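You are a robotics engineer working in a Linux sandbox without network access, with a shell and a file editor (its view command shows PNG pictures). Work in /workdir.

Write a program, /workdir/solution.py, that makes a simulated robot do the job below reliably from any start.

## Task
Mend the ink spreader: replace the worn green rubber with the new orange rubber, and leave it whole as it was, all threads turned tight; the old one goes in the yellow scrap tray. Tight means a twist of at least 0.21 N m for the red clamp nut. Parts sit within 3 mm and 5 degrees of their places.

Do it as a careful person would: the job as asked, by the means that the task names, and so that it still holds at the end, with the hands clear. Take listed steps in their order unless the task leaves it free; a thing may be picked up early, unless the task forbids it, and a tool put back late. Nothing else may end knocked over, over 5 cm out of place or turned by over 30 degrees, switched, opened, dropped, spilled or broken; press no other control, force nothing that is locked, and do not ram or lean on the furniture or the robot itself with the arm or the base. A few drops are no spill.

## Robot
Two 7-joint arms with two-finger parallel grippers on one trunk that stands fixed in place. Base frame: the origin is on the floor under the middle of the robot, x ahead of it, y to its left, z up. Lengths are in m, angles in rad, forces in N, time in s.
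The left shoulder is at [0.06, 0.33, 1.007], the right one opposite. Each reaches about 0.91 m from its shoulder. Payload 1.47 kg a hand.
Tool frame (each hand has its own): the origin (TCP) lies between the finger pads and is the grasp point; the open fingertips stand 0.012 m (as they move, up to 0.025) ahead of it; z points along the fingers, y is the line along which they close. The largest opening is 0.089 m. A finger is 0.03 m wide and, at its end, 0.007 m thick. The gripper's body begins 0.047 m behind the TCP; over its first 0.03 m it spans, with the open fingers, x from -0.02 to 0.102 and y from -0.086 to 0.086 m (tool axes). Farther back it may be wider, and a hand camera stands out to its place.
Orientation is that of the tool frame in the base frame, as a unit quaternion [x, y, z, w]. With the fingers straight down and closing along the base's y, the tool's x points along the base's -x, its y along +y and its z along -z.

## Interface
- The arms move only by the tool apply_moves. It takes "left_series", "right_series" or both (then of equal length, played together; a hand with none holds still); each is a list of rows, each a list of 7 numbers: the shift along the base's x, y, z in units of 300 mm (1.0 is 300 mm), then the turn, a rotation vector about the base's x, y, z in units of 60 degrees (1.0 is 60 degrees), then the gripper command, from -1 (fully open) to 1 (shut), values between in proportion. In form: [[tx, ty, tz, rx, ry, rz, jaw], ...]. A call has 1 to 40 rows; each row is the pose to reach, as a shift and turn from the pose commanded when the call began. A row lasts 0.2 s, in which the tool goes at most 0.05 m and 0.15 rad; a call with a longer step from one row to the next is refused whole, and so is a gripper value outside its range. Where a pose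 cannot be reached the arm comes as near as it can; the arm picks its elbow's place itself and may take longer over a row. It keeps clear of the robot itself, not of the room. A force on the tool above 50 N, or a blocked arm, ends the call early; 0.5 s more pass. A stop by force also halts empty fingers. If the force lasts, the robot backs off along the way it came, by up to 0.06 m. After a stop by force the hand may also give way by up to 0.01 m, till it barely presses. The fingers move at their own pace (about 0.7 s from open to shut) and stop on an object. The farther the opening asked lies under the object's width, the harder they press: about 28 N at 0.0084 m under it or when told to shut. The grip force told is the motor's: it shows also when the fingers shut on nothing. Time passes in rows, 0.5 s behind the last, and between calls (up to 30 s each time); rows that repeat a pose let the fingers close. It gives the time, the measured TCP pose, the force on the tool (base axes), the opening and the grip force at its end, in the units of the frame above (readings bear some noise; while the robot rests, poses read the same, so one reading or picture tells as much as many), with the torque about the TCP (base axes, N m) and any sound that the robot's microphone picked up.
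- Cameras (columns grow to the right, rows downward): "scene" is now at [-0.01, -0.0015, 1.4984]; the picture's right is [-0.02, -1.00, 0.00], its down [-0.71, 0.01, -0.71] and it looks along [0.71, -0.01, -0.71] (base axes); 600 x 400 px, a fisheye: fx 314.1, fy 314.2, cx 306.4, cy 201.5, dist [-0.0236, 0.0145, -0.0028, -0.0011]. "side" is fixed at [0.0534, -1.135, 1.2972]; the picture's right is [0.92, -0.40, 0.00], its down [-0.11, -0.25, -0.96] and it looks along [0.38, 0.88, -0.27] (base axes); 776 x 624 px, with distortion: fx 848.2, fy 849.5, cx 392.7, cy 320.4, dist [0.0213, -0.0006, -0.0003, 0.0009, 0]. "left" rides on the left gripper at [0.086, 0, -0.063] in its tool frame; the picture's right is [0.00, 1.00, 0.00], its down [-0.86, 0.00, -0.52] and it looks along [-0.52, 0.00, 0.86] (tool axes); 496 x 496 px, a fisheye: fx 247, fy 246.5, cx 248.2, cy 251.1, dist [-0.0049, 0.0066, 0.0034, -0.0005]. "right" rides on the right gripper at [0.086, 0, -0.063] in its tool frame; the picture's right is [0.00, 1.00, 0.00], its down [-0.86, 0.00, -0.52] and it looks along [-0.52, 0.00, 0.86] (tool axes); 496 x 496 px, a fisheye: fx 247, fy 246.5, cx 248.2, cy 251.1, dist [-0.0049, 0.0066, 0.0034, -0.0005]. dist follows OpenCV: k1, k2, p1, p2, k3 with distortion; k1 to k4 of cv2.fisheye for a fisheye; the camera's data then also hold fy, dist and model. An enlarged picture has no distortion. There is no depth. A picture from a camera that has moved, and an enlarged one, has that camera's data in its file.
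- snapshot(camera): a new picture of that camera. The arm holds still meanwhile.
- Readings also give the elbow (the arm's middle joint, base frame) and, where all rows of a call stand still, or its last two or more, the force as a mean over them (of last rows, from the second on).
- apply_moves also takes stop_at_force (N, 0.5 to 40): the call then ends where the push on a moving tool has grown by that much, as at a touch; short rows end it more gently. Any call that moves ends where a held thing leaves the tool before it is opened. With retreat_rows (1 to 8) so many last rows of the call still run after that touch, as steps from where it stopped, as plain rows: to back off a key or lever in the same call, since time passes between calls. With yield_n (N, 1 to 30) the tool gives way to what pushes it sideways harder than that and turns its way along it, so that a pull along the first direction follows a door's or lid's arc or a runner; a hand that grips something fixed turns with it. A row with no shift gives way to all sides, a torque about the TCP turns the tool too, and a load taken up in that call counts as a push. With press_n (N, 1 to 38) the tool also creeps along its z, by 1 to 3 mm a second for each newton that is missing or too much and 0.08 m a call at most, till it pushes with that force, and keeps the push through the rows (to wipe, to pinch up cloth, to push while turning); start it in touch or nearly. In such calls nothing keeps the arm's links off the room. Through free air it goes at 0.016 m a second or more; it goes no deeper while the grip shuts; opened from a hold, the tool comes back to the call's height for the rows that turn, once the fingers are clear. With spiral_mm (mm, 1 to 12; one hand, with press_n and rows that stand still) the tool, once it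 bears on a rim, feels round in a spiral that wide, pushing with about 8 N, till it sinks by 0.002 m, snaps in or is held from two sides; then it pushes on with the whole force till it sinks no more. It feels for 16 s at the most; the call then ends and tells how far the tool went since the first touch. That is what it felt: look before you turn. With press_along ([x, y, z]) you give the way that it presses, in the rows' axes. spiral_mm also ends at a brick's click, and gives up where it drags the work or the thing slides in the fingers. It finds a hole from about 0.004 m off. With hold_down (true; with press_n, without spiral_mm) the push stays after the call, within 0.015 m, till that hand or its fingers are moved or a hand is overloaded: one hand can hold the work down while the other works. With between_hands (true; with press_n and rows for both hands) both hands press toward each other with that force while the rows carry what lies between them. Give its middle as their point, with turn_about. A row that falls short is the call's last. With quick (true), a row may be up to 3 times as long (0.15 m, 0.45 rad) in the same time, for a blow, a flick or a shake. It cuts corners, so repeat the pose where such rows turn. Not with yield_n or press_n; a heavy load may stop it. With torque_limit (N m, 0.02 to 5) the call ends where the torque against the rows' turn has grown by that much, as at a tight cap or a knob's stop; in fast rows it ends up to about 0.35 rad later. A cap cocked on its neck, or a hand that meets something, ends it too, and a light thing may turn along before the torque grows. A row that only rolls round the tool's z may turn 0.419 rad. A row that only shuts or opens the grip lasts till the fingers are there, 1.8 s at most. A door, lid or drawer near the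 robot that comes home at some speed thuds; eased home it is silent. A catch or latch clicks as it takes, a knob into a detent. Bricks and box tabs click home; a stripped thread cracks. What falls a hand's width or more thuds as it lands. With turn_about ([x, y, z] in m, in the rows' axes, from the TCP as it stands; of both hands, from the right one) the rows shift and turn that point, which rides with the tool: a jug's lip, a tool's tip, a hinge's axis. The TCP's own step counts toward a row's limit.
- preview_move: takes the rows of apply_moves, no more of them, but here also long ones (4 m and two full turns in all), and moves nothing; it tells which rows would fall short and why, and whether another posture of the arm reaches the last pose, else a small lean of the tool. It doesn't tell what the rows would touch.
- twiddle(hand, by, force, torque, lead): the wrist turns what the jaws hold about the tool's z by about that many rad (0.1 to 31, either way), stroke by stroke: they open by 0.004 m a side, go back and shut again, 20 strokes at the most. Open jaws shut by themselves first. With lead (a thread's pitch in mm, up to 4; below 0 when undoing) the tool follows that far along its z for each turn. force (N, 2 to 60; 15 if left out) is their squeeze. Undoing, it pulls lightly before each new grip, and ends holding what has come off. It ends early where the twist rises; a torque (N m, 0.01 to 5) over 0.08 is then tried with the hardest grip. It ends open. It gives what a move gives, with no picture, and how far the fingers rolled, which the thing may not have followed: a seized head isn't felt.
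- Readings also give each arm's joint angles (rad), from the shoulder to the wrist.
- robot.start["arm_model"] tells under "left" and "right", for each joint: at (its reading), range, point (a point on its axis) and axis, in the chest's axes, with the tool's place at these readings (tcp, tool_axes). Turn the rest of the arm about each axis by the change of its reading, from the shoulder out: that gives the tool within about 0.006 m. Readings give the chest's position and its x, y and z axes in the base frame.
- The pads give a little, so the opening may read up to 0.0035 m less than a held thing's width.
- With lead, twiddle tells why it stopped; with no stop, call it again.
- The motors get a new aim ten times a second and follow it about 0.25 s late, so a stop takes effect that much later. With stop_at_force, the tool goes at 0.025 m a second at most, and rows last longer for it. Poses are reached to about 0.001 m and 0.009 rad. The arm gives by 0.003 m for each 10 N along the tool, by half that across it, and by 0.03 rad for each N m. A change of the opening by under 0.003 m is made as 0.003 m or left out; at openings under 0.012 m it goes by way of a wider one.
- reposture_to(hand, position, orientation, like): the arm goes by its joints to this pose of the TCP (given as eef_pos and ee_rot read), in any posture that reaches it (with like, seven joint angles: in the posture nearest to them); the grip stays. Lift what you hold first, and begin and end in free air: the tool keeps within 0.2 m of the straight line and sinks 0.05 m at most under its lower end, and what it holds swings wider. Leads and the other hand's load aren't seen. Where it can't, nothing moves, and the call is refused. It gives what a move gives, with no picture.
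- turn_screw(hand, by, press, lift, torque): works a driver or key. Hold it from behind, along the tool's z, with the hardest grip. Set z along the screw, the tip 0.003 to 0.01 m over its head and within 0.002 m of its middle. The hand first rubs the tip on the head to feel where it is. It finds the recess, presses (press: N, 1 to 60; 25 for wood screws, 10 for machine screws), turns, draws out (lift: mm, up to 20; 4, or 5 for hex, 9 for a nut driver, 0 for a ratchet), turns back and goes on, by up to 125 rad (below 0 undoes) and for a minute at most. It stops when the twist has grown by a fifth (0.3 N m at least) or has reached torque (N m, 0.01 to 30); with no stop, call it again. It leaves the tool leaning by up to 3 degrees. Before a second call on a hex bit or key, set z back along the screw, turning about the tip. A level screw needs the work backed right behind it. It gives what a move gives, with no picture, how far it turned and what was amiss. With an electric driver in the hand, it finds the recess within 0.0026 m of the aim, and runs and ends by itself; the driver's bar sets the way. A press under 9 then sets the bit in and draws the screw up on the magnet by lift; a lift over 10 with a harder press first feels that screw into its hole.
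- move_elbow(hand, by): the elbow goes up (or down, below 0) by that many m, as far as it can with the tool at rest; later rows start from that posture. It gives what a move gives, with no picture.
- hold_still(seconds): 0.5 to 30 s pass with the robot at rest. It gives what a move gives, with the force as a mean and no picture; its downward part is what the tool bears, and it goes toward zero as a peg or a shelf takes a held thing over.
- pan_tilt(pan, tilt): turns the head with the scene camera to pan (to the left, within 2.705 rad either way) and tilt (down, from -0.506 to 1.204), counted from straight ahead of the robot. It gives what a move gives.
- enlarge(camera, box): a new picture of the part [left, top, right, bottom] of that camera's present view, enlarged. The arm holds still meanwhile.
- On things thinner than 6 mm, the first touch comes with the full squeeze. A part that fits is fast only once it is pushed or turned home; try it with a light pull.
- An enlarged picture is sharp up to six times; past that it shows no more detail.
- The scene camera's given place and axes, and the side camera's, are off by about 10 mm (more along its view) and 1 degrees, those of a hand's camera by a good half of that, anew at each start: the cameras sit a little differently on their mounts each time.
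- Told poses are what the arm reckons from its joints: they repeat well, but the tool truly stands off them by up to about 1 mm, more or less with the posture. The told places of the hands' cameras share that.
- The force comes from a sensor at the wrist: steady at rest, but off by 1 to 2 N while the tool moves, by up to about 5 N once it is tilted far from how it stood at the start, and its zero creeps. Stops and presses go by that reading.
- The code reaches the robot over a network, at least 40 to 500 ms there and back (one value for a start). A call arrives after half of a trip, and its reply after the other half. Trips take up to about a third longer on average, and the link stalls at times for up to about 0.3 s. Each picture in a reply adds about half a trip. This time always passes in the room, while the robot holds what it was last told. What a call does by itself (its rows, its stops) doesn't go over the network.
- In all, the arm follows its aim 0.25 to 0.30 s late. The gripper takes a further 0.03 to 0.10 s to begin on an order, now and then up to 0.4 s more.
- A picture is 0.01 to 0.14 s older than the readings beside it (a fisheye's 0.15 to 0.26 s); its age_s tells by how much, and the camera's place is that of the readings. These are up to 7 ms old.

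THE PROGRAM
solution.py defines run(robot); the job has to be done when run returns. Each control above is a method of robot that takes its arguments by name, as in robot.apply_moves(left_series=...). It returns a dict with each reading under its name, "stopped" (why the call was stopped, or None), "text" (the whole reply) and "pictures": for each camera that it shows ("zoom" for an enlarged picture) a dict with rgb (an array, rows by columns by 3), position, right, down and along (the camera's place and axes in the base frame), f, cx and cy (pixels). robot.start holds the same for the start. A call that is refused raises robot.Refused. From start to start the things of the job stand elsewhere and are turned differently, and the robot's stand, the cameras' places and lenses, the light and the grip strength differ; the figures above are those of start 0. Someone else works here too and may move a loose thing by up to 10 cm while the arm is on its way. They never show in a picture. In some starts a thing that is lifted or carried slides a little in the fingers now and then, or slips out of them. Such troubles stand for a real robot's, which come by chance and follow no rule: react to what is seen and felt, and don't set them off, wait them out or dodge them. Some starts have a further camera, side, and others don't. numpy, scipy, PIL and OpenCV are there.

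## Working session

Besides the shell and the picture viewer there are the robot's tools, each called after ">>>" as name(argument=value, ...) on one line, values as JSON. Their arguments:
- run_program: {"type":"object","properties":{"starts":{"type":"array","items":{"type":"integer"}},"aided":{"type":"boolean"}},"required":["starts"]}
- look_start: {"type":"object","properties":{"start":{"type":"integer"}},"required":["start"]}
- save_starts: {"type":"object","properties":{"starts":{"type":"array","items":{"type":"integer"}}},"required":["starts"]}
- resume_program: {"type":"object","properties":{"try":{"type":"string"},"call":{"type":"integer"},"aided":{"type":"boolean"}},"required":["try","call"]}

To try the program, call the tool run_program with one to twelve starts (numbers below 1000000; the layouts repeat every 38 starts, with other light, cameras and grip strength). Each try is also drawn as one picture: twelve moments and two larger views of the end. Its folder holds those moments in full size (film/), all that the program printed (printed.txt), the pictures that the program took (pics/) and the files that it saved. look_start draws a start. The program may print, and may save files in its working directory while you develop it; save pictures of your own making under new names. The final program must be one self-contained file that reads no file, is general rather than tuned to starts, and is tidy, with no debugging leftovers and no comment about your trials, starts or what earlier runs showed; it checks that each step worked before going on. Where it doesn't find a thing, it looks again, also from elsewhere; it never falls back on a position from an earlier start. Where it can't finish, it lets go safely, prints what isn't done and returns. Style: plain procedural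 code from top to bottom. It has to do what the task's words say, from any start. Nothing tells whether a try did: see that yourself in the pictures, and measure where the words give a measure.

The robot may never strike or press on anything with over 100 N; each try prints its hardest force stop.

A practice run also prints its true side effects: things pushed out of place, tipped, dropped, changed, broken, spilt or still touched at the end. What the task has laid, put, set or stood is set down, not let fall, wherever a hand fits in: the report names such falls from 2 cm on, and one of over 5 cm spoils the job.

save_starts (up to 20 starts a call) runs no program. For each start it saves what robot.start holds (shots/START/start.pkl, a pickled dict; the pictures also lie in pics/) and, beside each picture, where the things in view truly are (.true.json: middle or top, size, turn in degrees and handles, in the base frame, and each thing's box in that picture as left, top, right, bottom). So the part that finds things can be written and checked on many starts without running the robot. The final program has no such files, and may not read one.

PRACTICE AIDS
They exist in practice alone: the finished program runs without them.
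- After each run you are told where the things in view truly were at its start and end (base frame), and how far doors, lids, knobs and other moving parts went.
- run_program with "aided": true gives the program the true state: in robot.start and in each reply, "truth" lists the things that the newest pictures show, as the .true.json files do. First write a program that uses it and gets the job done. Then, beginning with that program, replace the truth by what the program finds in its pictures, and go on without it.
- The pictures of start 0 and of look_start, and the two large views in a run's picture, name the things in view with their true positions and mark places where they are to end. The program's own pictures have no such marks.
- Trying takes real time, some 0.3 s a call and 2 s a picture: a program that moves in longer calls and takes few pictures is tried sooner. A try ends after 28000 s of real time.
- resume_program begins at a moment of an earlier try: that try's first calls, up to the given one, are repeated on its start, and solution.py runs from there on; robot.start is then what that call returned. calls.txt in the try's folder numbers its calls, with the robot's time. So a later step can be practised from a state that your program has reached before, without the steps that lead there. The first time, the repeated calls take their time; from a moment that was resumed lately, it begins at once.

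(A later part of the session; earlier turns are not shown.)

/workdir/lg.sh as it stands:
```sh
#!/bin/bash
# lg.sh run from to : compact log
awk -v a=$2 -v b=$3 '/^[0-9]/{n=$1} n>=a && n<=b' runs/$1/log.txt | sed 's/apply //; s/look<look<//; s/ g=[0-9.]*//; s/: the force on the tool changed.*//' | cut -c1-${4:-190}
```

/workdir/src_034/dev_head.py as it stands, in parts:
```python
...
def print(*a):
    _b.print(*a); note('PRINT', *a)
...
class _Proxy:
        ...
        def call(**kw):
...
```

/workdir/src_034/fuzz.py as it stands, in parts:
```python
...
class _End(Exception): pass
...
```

```bash
cd /workdir; cat > t40.py <<'E'
import glob,re,numpy as np
n=0
for f in sorted(glob.glob('runs/0[0-3][0-9]_*/log.txt')):
    run=f.split('/')[1]; last={}; step=''; n+=1; call=''
    for l in open(f):
        if l.startswith('## STEP'): step=l[8:40].strip()
        if l[0].isdigit(): call=l[:60]
        if 'truth:' in l:
            for k,c,y in re.findall(r'(\w+) \[([^\]]*)\] (-?\d+)/',l):
                c=np.array(c.split(','),float)
                if k in('tray','board','holder') or (k=='new' and 'new rubber' not in step and 'bar on' not in step and 'nut' not in step and 'slide' not in step and 'whole' not in step):
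                    if k in last and np.linalg.norm(c-last[k])>0.008 and not (k=='holder' and ('within reach' in step or 'slide' in step)): print(run,step,k,last[k],c,call.strip())
                    last[k]=c
print(n)
E
python3 t40.py | cut -c1-200 | head -60; sed -n 60,135p runs/034_start1000/calls.txt | tr '\n' ';'
```

```text
009_start0  new [0.541 0.289 0.87 ] [0.541 0.288 0.91 ] 173 snaps look<look<_run_module_as_main pic48
009_start0  new [0.541 0.288 0.91 ] [ 0.541 -0.039  0.91 ] 175 snaps look<look<_run_module_as_main pic49
009_start0  new [ 0.541 -0.039  0.91 ] [ 0.58  -0.026  0.9  ] 177 snaps look<look<_run_module_as_main pic50
009_start5  new [0.552 0.229 0.87 ] [0.552 0.229 0.91 ] 179 snaps look<look<_run_module_as_main pic51
009_start5  new [0.552 0.229 0.91 ] [ 0.469 -0.046  0.91 ] 181 snaps look<look<_run_module_as_main pic52
009_start5  new [ 0.469 -0.046  0.91 ] [ 0.509 -0.055  0.9  ] 183 snaps look<look<_run_module_as_main pic53
009_start9  new [0.592 0.28  0.87 ] [0.591 0.28  0.91 ] 173 snaps look<look<_run_module_as_main pic48
009_start9  new [0.591 0.28  0.91 ] [ 0.541 -0.04   0.91 ] 175 snaps look<look<_run_module_as_main pic49
009_start9  new [ 0.541 -0.04   0.91 ] [ 0.581 -0.032  0.9  ] 177 snaps look<look<_run_module_as_main pic50
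010_start0  new [0.542 0.289 0.87 ] [0.542 0.289 0.9  ] 188 snaps look<look<grip_shift pic30
010_start0  new [0.542 0.289 0.9  ] [ 0.636 -0.008  0.9  ] 190 snaps look<look<locate_studs pic31
010_start0  new [ 0.636 -0.008  0.9  ] [ 0.651 -0.055  0.9  ] 193 snaps look<look<locate_studs pic33
010_start0  new [ 0.651 -0.055  0.9  ] [ 0.578 -0.025  0.9  ] 196 snaps look<look<grip_shift pic35
010_start0  new [ 0.578 -0.025  0.9  ] [ 0.58  -0.025  0.863] 208 snaps look<look<grip_shift pic36
010_start13  new [0.543 0.325 0.871] [0.543 0.325 0.899] 189 snaps look<look<grip_shift pic31
010_start13  new [0.543 0.325 0.899] [0.527 0.054 0.899] 191 snaps look<look<locate_studs pic32
010_start13  new [0.527 0.054 0.899] [0.526 0.003 0.899] 194 snaps look<look<locate_studs pic34
010_start13  new [0.526 0.003 0.9  ] [0.466 0.054 0.899] 197 snaps look<look<grip_shift pic36
010_start13  new [0.466 0.054 0.899] [0.467 0.054 0.863] 211 snaps look<look<grip_shift pic37
010_start30  new [0.537 0.284 0.871] [0.537 0.284 0.9  ] 191 snaps look<look<grip_shift pic33
010_start30  new [0.537 0.284 0.9  ] [ 0.545 -0.012  0.9  ] 193 snaps look<look<locate_studs pic34
010_start30  new [ 0.545 -0.012  0.9  ] [ 0.552 -0.061  0.9  ] 196 snaps look<look<locate_studs pic36
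010_start30  new [ 0.552 -0.061  0.9  ] [ 0.486 -0.021  0.899] 199 snaps look<look<grip_shift pic38
010_start30  new [ 0.486 -0.021  0.899] [ 0.486 -0.02   0.863] 213 snaps look<look<grip_shift pic39
010_start5  new [0.552 0.229 0.87 ] [0.552 0.229 0.899] 189 snaps look<look<grip_shift pic31
010_start5  new [0.552 0.229 0.899] [ 0.567 -0.069  0.9  ] 191 snaps look<look<locate_studs pic32
010_start5  new [ 0.567 -0.069  0.9  ] [ 0.555 -0.118  0.9  ] 194 snaps look<look<locate_studs pic34
010_start5  new [ 0.555 -0.118  0.9  ] [ 0.509 -0.055  0.899] 197 snaps look<look<grip_shift pic36
010_start5  new [ 0.509 -0.055  0.899] [ 0.51  -0.055  0.88 ] 211 snaps look<look<grip_shift pic37
010_start5  new [ 0.51  -0.055  0.88 ] [ 0.51  -0.054  0.862] 215 snaps look<look<locate_strip pic38
011_start5  holder [ 0.553 -0.065  0.868] [ 0.52  -0.066  0.869] 59 snaps look<look<_run_module_as_main pic1
011_start5  new [ 0.509 -0.055  0.862] [ 0.484 -0.038  0.863] 59 snaps look<look<_run_module_as_main pic1
013_start5  new [ 0.567 -0.069  0.9  ] [ 0.555 -0.119  0.9  ] 5 snaps look<look<locate_studs pic2
013_start5  new [ 0.555 -0.119  0.9  ] [ 0.509 -0.056  0.9  ] 8 snaps look<look<grip_shift pic4
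013_start5  new [ 0.509 -0.056  0.9  ] [ 0.566 -0.068  0.9  ] 22 snaps look<look<locate_studs pic5
013_start5  new [ 0.566 -0.068  0.9  ] [ 0.556 -0.117  0.9  ] 25 snaps look<look<locate_studs pic7
013_start5  new [ 0.556 -0.117  0.9  ] [ 0.567 -0.068  0.899] 42 snaps look<look<locate_studs pic10
013_start5  new [ 0.567 -0.068  0.899] [ 0.556 -0.117  0.899] 45 snaps look<look<locate_studs pic12
013_start5  new [ 0.556 -0.117  0.899] [ 0.509 -0.056  0.899] 48 snaps look<look<grip_shift pic14
013_start5  new [ 0.509 -0.056  0.899] [ 0.567 -0.068  0.899] 62 snaps look<look<locate_studs pic15
013_start5  new [ 0.567 -0.068  0.899] [ 0.556 -0.118  0.899] 65 snaps look<look<locate_studs pic17
013_start5  new [ 0.556 -0.118  0.899] [ 0.509 -0.055  0.899] 68 snaps look<look<grip_shift pic19
013_start5  new [ 0.509 -0.055  0.899] [ 0.556 -0.117  0.899] 83 snaps look<look<locate_studs pic22
013_start5  new [ 0.556 -0.117  0.899] [ 0.566 -0.068  0.899] 98 snaps look<look<locate_studs pic25
013_start5  new [ 0.566 -0.068  0.899] [ 0.555 -0.116  0.899] 101 snaps look<look<locate_studs pic27
013_start5  new [ 0.555 -0.116  0.9  ] [ 0.567 -0.068  0.9  ] 117 snaps look<look<locate_studs pic30
013_start5  new [ 0.567 -0.068  0.9  ] [ 0.556 -0.117  0.9  ] 120 snaps look<look<locate_studs pic32
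013_start5  new [ 0.556 -0.117  0.9  ] [ 0.509 -0.056  0.9  ] 123 snaps look<look<grip_shift pic34
013_start5  new [ 0.509 -0.056  0.9  ] [ 0.567 -0.069  0.9  ] 137 snaps look<look<locate_studs pic35
013_start5  new [ 0.567 -0.069  0.9  ] [ 0.556 -0.117  0.901] 140 snaps look<look<locate_studs pic37
013_start5  new [ 0.556 -0.117  0.901] [ 0.509 -0.056  0.901] 143 snaps look<look<grip_shift pic39
013_start5  new [ 0.509 -0.056  0.901] [ 0.566 -0.068  0.9  ] 155 snaps look<look<locate_studs pic40
013_start5  new [ 0.566 -0.068  0.9  ] [ 0.556 -0.117  0.9  ] 158 snaps look<look<locate_studs pic42
013_start5  new [ 0.556 -0.117  0.9  ] [ 0.508 -0.056  0.9  ] 161 snaps look<look<grip_shift pic44
013_start5  new [ 0.508 -0.056  0.9  ] [ 0.555 -0.117  0.9  ] 174 snaps look<look<locate_studs pic47
013_start5  new [ 0.555 -0.117  0.9  ] [ 0.508 -0.055  0.9  ] 177 snaps look<look<grip_shift pic49
013_start5  new [ 0.508 -0.055  0.9  ] [ 0.556 -0.117  0.901] 194 snaps look<look<locate_studs pic52
013_start5  new [ 0.556 -0.117  0.901] [ 0.508 -0.056  0.901] 197 snaps look<look<grip_shift pic54
013_start5  new [ 0.508 -0.056  0.901] [ 0.566 -0.068  0.901] 211 snaps look<look<locate_studs pic55
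013_start5  new [ 0.566 -0.068  0.901] [ 0.555 -0.117  0.901] 214 snaps look<look<locate_studs pic57
60 107.4 s apply_moves;61 108.8 s hold_still;62 111.1 s apply_moves;63 113.0 s apply_moves;64 115.9 s apply_moves;65 118.8 s apply_moves;66 120.1 s apply_moves;67 121.3 s apply_moves;68 122.5 s apply_moves;69 125.4 s apply_moves;70 127.4 s reposture_to;71 128.7 s apply_moves;72 130.6 s apply_moves;73 132.4 s apply_moves;74 134.5 s apply_moves;75 137.0 s apply_moves;76 137.4 s snapshot;77 141.3 s apply_moves;78 141.7 s snapshot;79 143.6 s apply_moves;80 143.9 s snapshot;81 145.7 s apply_moves;82 147.1 s hold_still;83 149.4 s apply_moves;84 150.7 s apply_moves;85 152.0 s apply_moves;86 153.7 s apply_moves;87 155.0 s apply_moves;88 158.7 s apply_moves;89 160.0 s apply_moves;90 163.5 s apply_moves;91 164.8 s apply_moves;92 168.5 s apply_moves;93 169.9 s apply_moves;94 173.6 s apply_moves;95 175.0 s apply_moves;96 178.7 s apply_moves;97 180.1 s apply_moves;98 183.8 s apply_moves;99 185.3 s apply_moves;100 188.9 s apply_moves;101 190.2 s apply_moves;102 193.9 s apply_moves;103 195.4 s apply_moves;104 199.1 s apply_moves;105 200.5 s apply_moves;106 204.2 s apply_moves;107 206.0 s apply_moves;108 209.7 s apply_moves;109 211.0 s apply_moves;110 214.7 s apply_moves;111 216.3 s apply_moves;112 220.0 s apply_moves;113 221.5 s apply_moves;114 222.8 s hold_still;115 224.2 s apply_moves;116 227.4 s apply_moves;117 229.1 s apply_moves;118 233.6 s apply_moves;119 234.9 s apply_moves;120 236.4 s apply_moves;121 237.5 s apply_moves;122 240.6 s apply_moves;123 243.5 s apply_moves;124 243.8 s snapshot;125 247.7 s apply_moves;126 248.0 s snapshot;127 249.9 s apply_moves;128 250.3 s snapshot;129 252.0 s apply_moves;130 253.4 s hold_still;131 255.7 s apply_moves;132 257.1 s apply_moves;133 258.4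 s apply_moves;134 261.1 s apply_moves;135 262.6 s apply_moves;
```

```bash
cd /workdir; python3 t40.py | grep -E '^0(19|2[0-9]|3[0-9])' | grep -E 'tray \[|board \[|holder \[' | cut -c1-190 | head -50; cat > t41.py <<'E'
import glob,re,numpy as np
# holder's pose at the beginning of each step, against the first
for f in sorted(glob.glob('runs/02[24]_*/log.txt')):
    run=f.split('/')[1]; seq=[]; step=''; cur=None
    for l in open(f):
        if l.startswith('## STEP'):
            if cur is not None: seq.append(cur)
        m=re.search(r'holder \[([^\]]*)\] (-?\d+)/',l) if 'truth:' in l else None
        if m:
            c=np.array(m.group(1).split(','),float); y=np.radians(int(m.group(2))+90)
            cur=np.array([(c[0]-0.036*np.cos(y))*1000,(c[1]-0.036*np.sin(y))*1000,np.degrees(y)])
    seq.append(cur); s=np.array(seq)-seq[0]
    print(run,' '.join('%2.0f/%+d'%(np.hypot(*x[:2]),x[2]) for x in s[4:]))
E
python3 t41.py
```

```text
020_start792 put the new rubber on 230 370.80 holder [ 0.62  -0.078  0.868] [ 0.6   -0.087  0.868] 250 snaps look<look<locate_studs pic47
022_start769 put the right nut on 395 585.800 holder [ 0.626 -0.025  0.868] [ 0.62  -0.031  0.868] 400 snaps look<look<locate_holder pic74
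024_start788 put the right nut on 352 528.100 holder [0.637 0.    0.868] [ 0.63  -0.004  0.868] 357 snaps look<look<locate_holder pic68
026_start802 put the new rubber on 261 403.90 holder [ 0.595 -0.108  0.868] [ 0.603 -0.112  0.868] 382 snaps look<look<locate_strip pic70
026_start802 put the new rubber on 261 403.90 holder [ 0.603 -0.111  0.868] [ 0.617 -0.114  0.868] 452 snaps look<look<locate_holder pic78
026_start802 put the new rubber on 261 403.90 holder [ 0.617 -0.114  0.868] [ 0.625 -0.116  0.868] 496 snaps look<look<locate_holder pic84
026_start803 put the new rubber on 265 429.20 holder [ 0.553 -0.064  0.868] [ 0.54  -0.062  0.868] 408 snaps look<look<locate_strip pic108
026_start805 put the new rubber on 277 508.90 holder [ 0.63  -0.098  0.868] [ 0.643 -0.091  0.868] 426 snaps look<look<locate_strip pic93
028_start802 put the new rubber on 2 441.7000 holder [ 0.588 -0.109  0.868] [ 0.598 -0.114  0.868] 20 snaps look<look<locate_strip pic2
028_start802 put the new rubber on 2 441.7000 tray [ 0.548 -0.393  0.862] [ 0.524 -0.346  0.862] 49 snaps look<look<locate_holder pic5
033_start825 put the new rubber on 303 535.00 holder [0.664 0.005 0.868] [ 0.662 -0.094  0.868] 339 snaps look<look<locate_studs pic67
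033_start825 put the new rubber on 303 535.00 tray [ 0.668 -0.285  0.862] [ 0.672 -0.313  0.862] 339 snaps look<look<locate_studs pic67
022_start761 19/+30 19/+30 19/+31 20/+30 20/+30 24/+34 25/+34 25/+34 26/+34 26/+34 27/+32 28/+31  1/+1  1/+1
022_start762  0/+0  0/+0  0/+0  0/+0  0/+0  1/+0  1/+0  2/+0  3/+0  3/+0  4/+0  3/-1  3/-1  3/-1
022_start765  0/+0  0/+0  1/-1  1/-1  2/+0  2/+0  2/+0  2/+0  3/+0  3/+0  3/+0  5/-1  5/-1  5/-1
022_start766  0/+0  0/+0  0/+0  1/+0  1/+0  3/+1  3/+1  3/+1  4/+1  4/+1  5/+0  2/-1  2/-1  2/-1
022_start769  0/+0  0/+0  0/+0  1/+1  1/+1  0/+1  0/+1  1/+2  2/+2  2/+2  7/-2  5/-2  5/-2  5/-2
022_start771 42/-4 42/-4 43/-4 43/-4 43/-4 43/-4 44/-4 44/-4 44/-4 44/-4
022_start772  0/+0  0/+0  1/+0  1/+0  1/+0  1/+1  1/+1  2/+1  3/+1  3/+1  2/+0  1/-1  1/-1  1/-1
022_start774  0/+0  0/+0  0/+0  0/+0  1/+1  1/+1  2/+1  3/+1  3/+1  3/+1  4/+0  3/+0  3/+0  3/+0
022_start775  0/+0  0/+0  0/+0  0/+0  0/+0  2/+1  3/+1  3/+1  3/+1  3/+1  7/+1  6/+0  6/+0  6/+0
022_start777  0/+0  0/+0  0/+0  0/+0  1/+0  2/+0  2/+0  1/+0  1/+0  1/+0  1/+0  0/-2  0/-2  0/-2
022_start778  0/+0  0/+0  0/+0  1/+0  1/+0  1/+1  1/+1  1/+1  1/+1  1/+1  2/+0  2/-1  2/-1  2/-1
022_start782  0/+0  0/+0  1/+0  1/+0  1/+0  1/+0  1/+0  1/+0  1/+0  1/+0  3/-1  1/-2  1/-2  1/-2
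024_start761 20/+30 20/+30 20/+30 20/+30 20/+30 25/+32 25/+32 25/+32 24/+33 24/+33 25/+32 24/+30  1/+1  1/+1
024_start771 42/-4 42/-4 42/-4 42/-4 42/-4 43/-2 43/-2 43/-3 43/-2 43/-2 46/-5 45/-5  1/+0  1/+0
024_start783 70/+23 70/+23 70/+23 70/+23 71/+24 73/+26 73/+26 74/+26 74/+25 74/+25 75/+25 72/+23  1/+0  1/+0
024_start785  0/+0  0/+0  0/+0  1/+1  0/+1 22/-16
024_start786  1/+17  1/+17  1/+17  1/+17  1/+18  1/+18  0/+18  1/+18  2/+18  2/+18  3/+17  1/+16  1/+16  1/+16
024_start787  7/-1  7/-1  7/-1  8/-1  6/+0  8/+1  8/+1  8/+1  8/+1  8/+1  8/+1  6/-1  6/-1  6/-1
024_start788  0/+0  0/+0  0/+0  0/+0  1/+0  1/+1  1/+1  2/+1  2/+1  2/+1 10/-3  8/-3  8/-3  8/-3
024_start790  0/+0  0/+0  1/+0  1/+0  1/+1  1/+1  1/+1  2/+1  2/+1  2/+1  2/+1  3/+0  3/+0  3/+0
024_start791  0/+0  0/+0  0/+0  0/+0  0/+0  1/+1  2/+0  3/+1  4/+1  4/+1  4/+1  5/+1  5/+1  5/+1
024_start793  0/+0  0/+0  1/+0  1/+0  1/+0  1/+0  1/+0  2/+0  2/-1  2/-1  3/-1  3/-2  3/-2  3/-2
024_start795  1/+20  1/+20  1/+20  1/+20  2/+20  1/+21  1/+21  2/+20  2/+20  2/+20  1/+19  1/+18  1/-1  1/-1
024_start796  0/+0  0/+0  0/+0  0/+0  0/+0  6/+5  7/+5  7/+5  7/+5  7/+5 10/+3  9/+3  9/+3  9/+3
```

```bash
cd /workdir; ./lg.sh 028_start802 18 52 230 | sed 's/ T=\[[^]]*\]//; s/ q=\[[^]]*\]//' | cut -c1-210
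```

```text
18 travel<locate_strip<grip_strip l t=473.1 p=[0.5155, -0.0675, 0.9446] yaw=80.3 pit=-0.2 F=[-0.7, 0.5, 0.7] w=0.0259 !! stops so far: 1, the hardest at 50 N
19 travel<locate_strip<grip_strip l t=474.3 p=[0.5223, -0.0946, 0.9633] yaw=80.7 pit=-0.0 F=[-0.4, 0.3, 0.6] w=0.0646 !! stops so far: 1, the hardest at 50 N
20 snaps locate_strip pic2
      truth: holder [0.598, -0.114, 0.868] -101/0; new [0.517, -0.137, 0.854] -101/0; bar [0.621, -0.119, 0.876] -100/0
## see the new rubber 0.8890 [ 0.5256 -0.1386 -0.1889  0.859  -0.0034 -0.0001] [1.     0.7361 1.     1.     1.     1.    ]
21 travel<take_hold<grip_strip l t=476.3 p=[0.5231, -0.103, 0.9038] yaw=78.9 pit=-0.1 F=[-0.8, 1.0, 0.5] w=0.0621 !! stops so far: 1, the hardest at 50 N
22 hold_ rest<take_hold<grip_strip l t=477.4 p=[0.523, -0.103, 0.904] yaw=78.9 pit=-0.1 F=[-0.6, 0.8, 0.9] w=0.0621 !! stops so far: 1, the hardest at 50 N
23 take_hold<grip_strip<take_strip l t=479.7 p=[0.5229, -0.1035, 0.8786] yaw=78.9 pit=-0.0 F=[-0.9, 0.6, 1.8] w=0.0621 !! stops so far: 1, the hardest at 50 N | stoppe
24 take_hold<grip_strip<take_strip l t=480.9 p=[0.5234, -0.1036, 0.8784] yaw=78.9 pit=-0.0 F=[-0.8, 0.7, 2.7] w=0.0621 !! stops so far: 1, the hardest at 50 N | stopped
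## blocked the new rubber 0.0350
25 set_jaws<release<grip_strip l t=482.2 p=[0.5229, -0.1031, 0.8779] yaw=78.9 pit=-0.0 F=[-0.4, 0.3, 0.8] w=0.0781 !! stops so far: 1, the hardest at 50 N
26 release<grip_strip<take_strip l t=483.2 p=[0.5224, -0.1032, 0.9389] yaw=79.0 pit=-0.1 F=[-0.6, 1.0, 0.3] w=0.0781 !! stops so far: 1, the hardest at 50 N
27 travel<locate_strip<grip_strip l t=484.1 p=[0.5224, -0.1032, 0.945] yaw=79.0 pit=-0.1 F=[-0.5, 0.4, 0.6] w=0.0781 !! stops so far: 1, the hardest at 50 N
28 travel<locate_strip<grip_strip l t=485.3 p=[0.5327, -0.1002, 0.9635] yaw=79.0 pit=-0.1 F=[-0.7, 0.3, 0.8] w=0.0653 !! stops so far: 1, the hardest at 50 N
29 snaps locate_strip pic3
## see the new rubber 0.8946 [ 0.5255 -0.1386 -0.1888  0.8587 -0.0039  0.    ] [1.     0.8194 0.9722 1.     1.     1.    ]
30 travel<take_hold<grip_strip l t=487.3 p=[0.5337, -0.0428, 0.9035] yaw=79.0 pit=-0.0 F=[-1.1, -1.2, 1.5] w=0.0621 !! stops so far: 1, the hardest at 50 N
31 hold_ rest<take_hold<grip_strip l t=488.4 p=[0.5338, -0.0427, 0.9034] yaw=79.0 pit=-0.1 F=[-1.3, -0.8, 1.5] w=0.0621 !! stops so far: 1, the hardest at 50 N
32 take_hold<grip_strip<take_strip l t=490.0 p=[0.5343, -0.043, 0.8928] yaw=78.9 pit=-0.2 F=[-1.7, 0.7, 2.2] w=0.0621 !! stops so far: 1, the hardest at 50 N | stopped
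33 take_hold<grip_strip<take_strip l t=491.1 p=[0.5345, -0.0432, 0.8914] yaw=78.9 pit=-0.1 F=[0.1, -0.1, -0.3] w=0.0621 !! stops so far: 1, the hardest at 50 N | stop
## blocked the new rubber 0.0960
34 set_jaws<release<grip_strip l t=492.1 p=[0.5346, -0.0428, 0.8922] yaw=78.9 pit=-0.1 F=[-0.8, -0.2, 0.4] w=0.0781 !! stops so far: 1, the hardest at 50 N
35 release<grip_strip<take_strip l t=493.2 p=[0.5342, -0.0428, 0.9404] yaw=78.9 pit=-0.1 F=[-0.5, 0.3, 0.7] w=0.0781 !! stops so far: 1, the hardest at 50 N
36 travel<locate_strip<grip_strip l t=494.0 p=[0.5338, -0.0428, 0.9453] yaw=78.9 pit=-0.1 F=[-0.6, 0.3, 0.8] w=0.0781 !! stops so far: 1, the hardest at 50 N
37 travel<locate_strip<grip_strip l t=495.5 p=[0.5322, -0.1, 0.9635] yaw=78.9 pit=-0.1 F=[-0.6, 0.4, 0.9] w=0.0646 !! stops so far: 1, the hardest at 50 N
38 snaps locate_strip pic4
      truth: holder [0.601, -0.111, 0.868] -103/0; new [0.516, -0.137, 0.854] -101/0; bar [0.623, -0.116, 0.876] -102/0
## see the new rubber 0.9019 [ 0.5252 -0.1383 -0.1953  0.8586 -0.004  -0.    ] [1.     0.9167 1.     1.     1.     1.    ]
39 travel<need_in_reach<grip_strip l t=497.4 p=[0.484, -0.215, 0.9454] yaw=128.0 pit=-0.1 F=[-0.5, 0.6, 0.9] w=0.0134 !! stops so far: 1, the hardest at 50 N
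40 need_in_reach<grip_strip<take_strip l t=499.0 p=[0.4845, -0.2151, 0.9459] yaw=127.8 pit=29.7 F=[-0.5, 1.3, -0.9] w=0.0134 !! stops so far: 1, the hardest at 50 N
41 need_in_reach<grip_strip<take_strip l t=502.6 p=[0.5284, -0.2716, 0.9303] yaw=127.8 pit=29.7 F=[-0.5, 1.6, -0.3] w=0.0134 !! stops so far: 1, the hardest at 50 N
42 need_in_reach<grip_strip<take_strip l t=505.2 p=[0.5286, -0.2728, 0.8846] yaw=127.9 pit=29.8 F=[-0.5, -0.8, 1.9] w=0.0131 !! stops so far: 1, the hardest at 50 N
43 need_in_reach<grip_strip<take_strip l t=507.9 p=[0.4989, -0.2333, 0.8833] yaw=127.9 pit=29.9 F=[-0.1, -1.5, 1.4] w=0.0131 !! stops so far: 1, the hardest at 50 N
## PRINT Trouble: the new rubber lay out of reach.
44 set_jaws<release<let_go l t=508.9 p=[0.4973, -0.2338, 0.8831] yaw=127.7 pit=30.0 F=[-1.4, -2.0, 0.6] w=0.0288 !! stops so far: 1, the hardest at 50 N
45 release<let_go l t=510.1 p=[0.485, -0.2156, 0.9391] yaw=128.0 pit=29.9 F=[-0.7, 1.3, -0.7] w=0.0291 !! stops so far: 1, the hardest at 50 N
46 travel<stand_by l t=510.9 p=[0.4844, -0.2143, 0.9442] yaw=127.9 pit=29.9 F=[-0.6, 1.1, -0.8] w=0.0291 !! stops so far: 1, the hardest at 50 N
47 travel<stand_by l t=514.8 p=[0.4396, 0.371, 1.0301] yaw=180.0 pit=0.1 F=[-0.4, 0.4, 0.8] w=0.0291 !! stops so far: 1, the hardest at 50 N
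48 travel<locate_holder<put_strip_on l t=518.0 p=[0.5593, -0.0629, 0.9737] yaw=80.6 pit=-0.2 F=[-0.7, 0.4, 0.5] w=0.0653 !! stops so far: 1, the hardest at 50 N
49 snaps locate_holder pic5
      truth: holder [0.602, -0.106, 0.868] -105/0; new [0.513, -0.092, 0.854] -106/0; bar [0.625, -0.103, 0.876] -107/0; nut [0.598, -0.194, 0.856] -68/0; old [0.522, -0.351, 0.858] -94/0; tray [0.524, -0.346, 
## holder [ 0.5652 -0.0966 -0.2443] 0.8618 [ 0.5665 -0.0975 -0.2523] [1.     0.9722 0.9167 1.     0.2917 0.4167]
50 travel<locate_strip<grip_strip l t=521.5 p=[0.5328, -0.0986, 0.9628] yaw=78.8 pit=-0.1 F=[0.1, 0.2, 0.9] w=0.0653 !! stops so far: 1, the hardest at 50 N
51 snaps locate_strip pic6
## see the new rubber 0.5862 [ 0.5181 -0.1085 -0.2856  0.8586 -0.0007 -0.    ] [0.9722 0.9444 0.0278 0.3333 0.25   0.2917]
## see the new rubber 0.8660 [ 0.5222 -0.0946 -0.2847  0.8587 -0.007  -0.0001] [0.9722 1.     0.8056 0.9167 0.9167 0.9167]
52 travel<locate_strip<grip_strip l t=526.7 p=[0.5328, -0.0548, 0.9631] yaw=73.7 pit=-0.0 F=[-0.3, 0.7, 0.7] w=0.0653 !! stops so far: 1, the hardest at 50 N
```

```bash
cd /workdir; cat >> src/fuzz.py <<'E'
_put_strip_on = put_strip_on
def put_strip_on(hand, job, strip):
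    if FUZZ_STOP == 'scrap': raise _End()
    _put_strip_on(hand, job, strip)
_look2 = look
def look(hand, box=None):
    if _N[0] > FUZZ_CAP: raise _End()
    return _look2(hand, box)
E
FUZZ="FUZZ_SEED, FUZZ_STOP, FUZZ_D, FUZZ_W, FUZZ_CAP = 2, 'scrap', (0.034, 0.062), {'the worn rubber': 1.0}, 480" ./build.py dev
```

```text
unused: []
1599 solution.py
```

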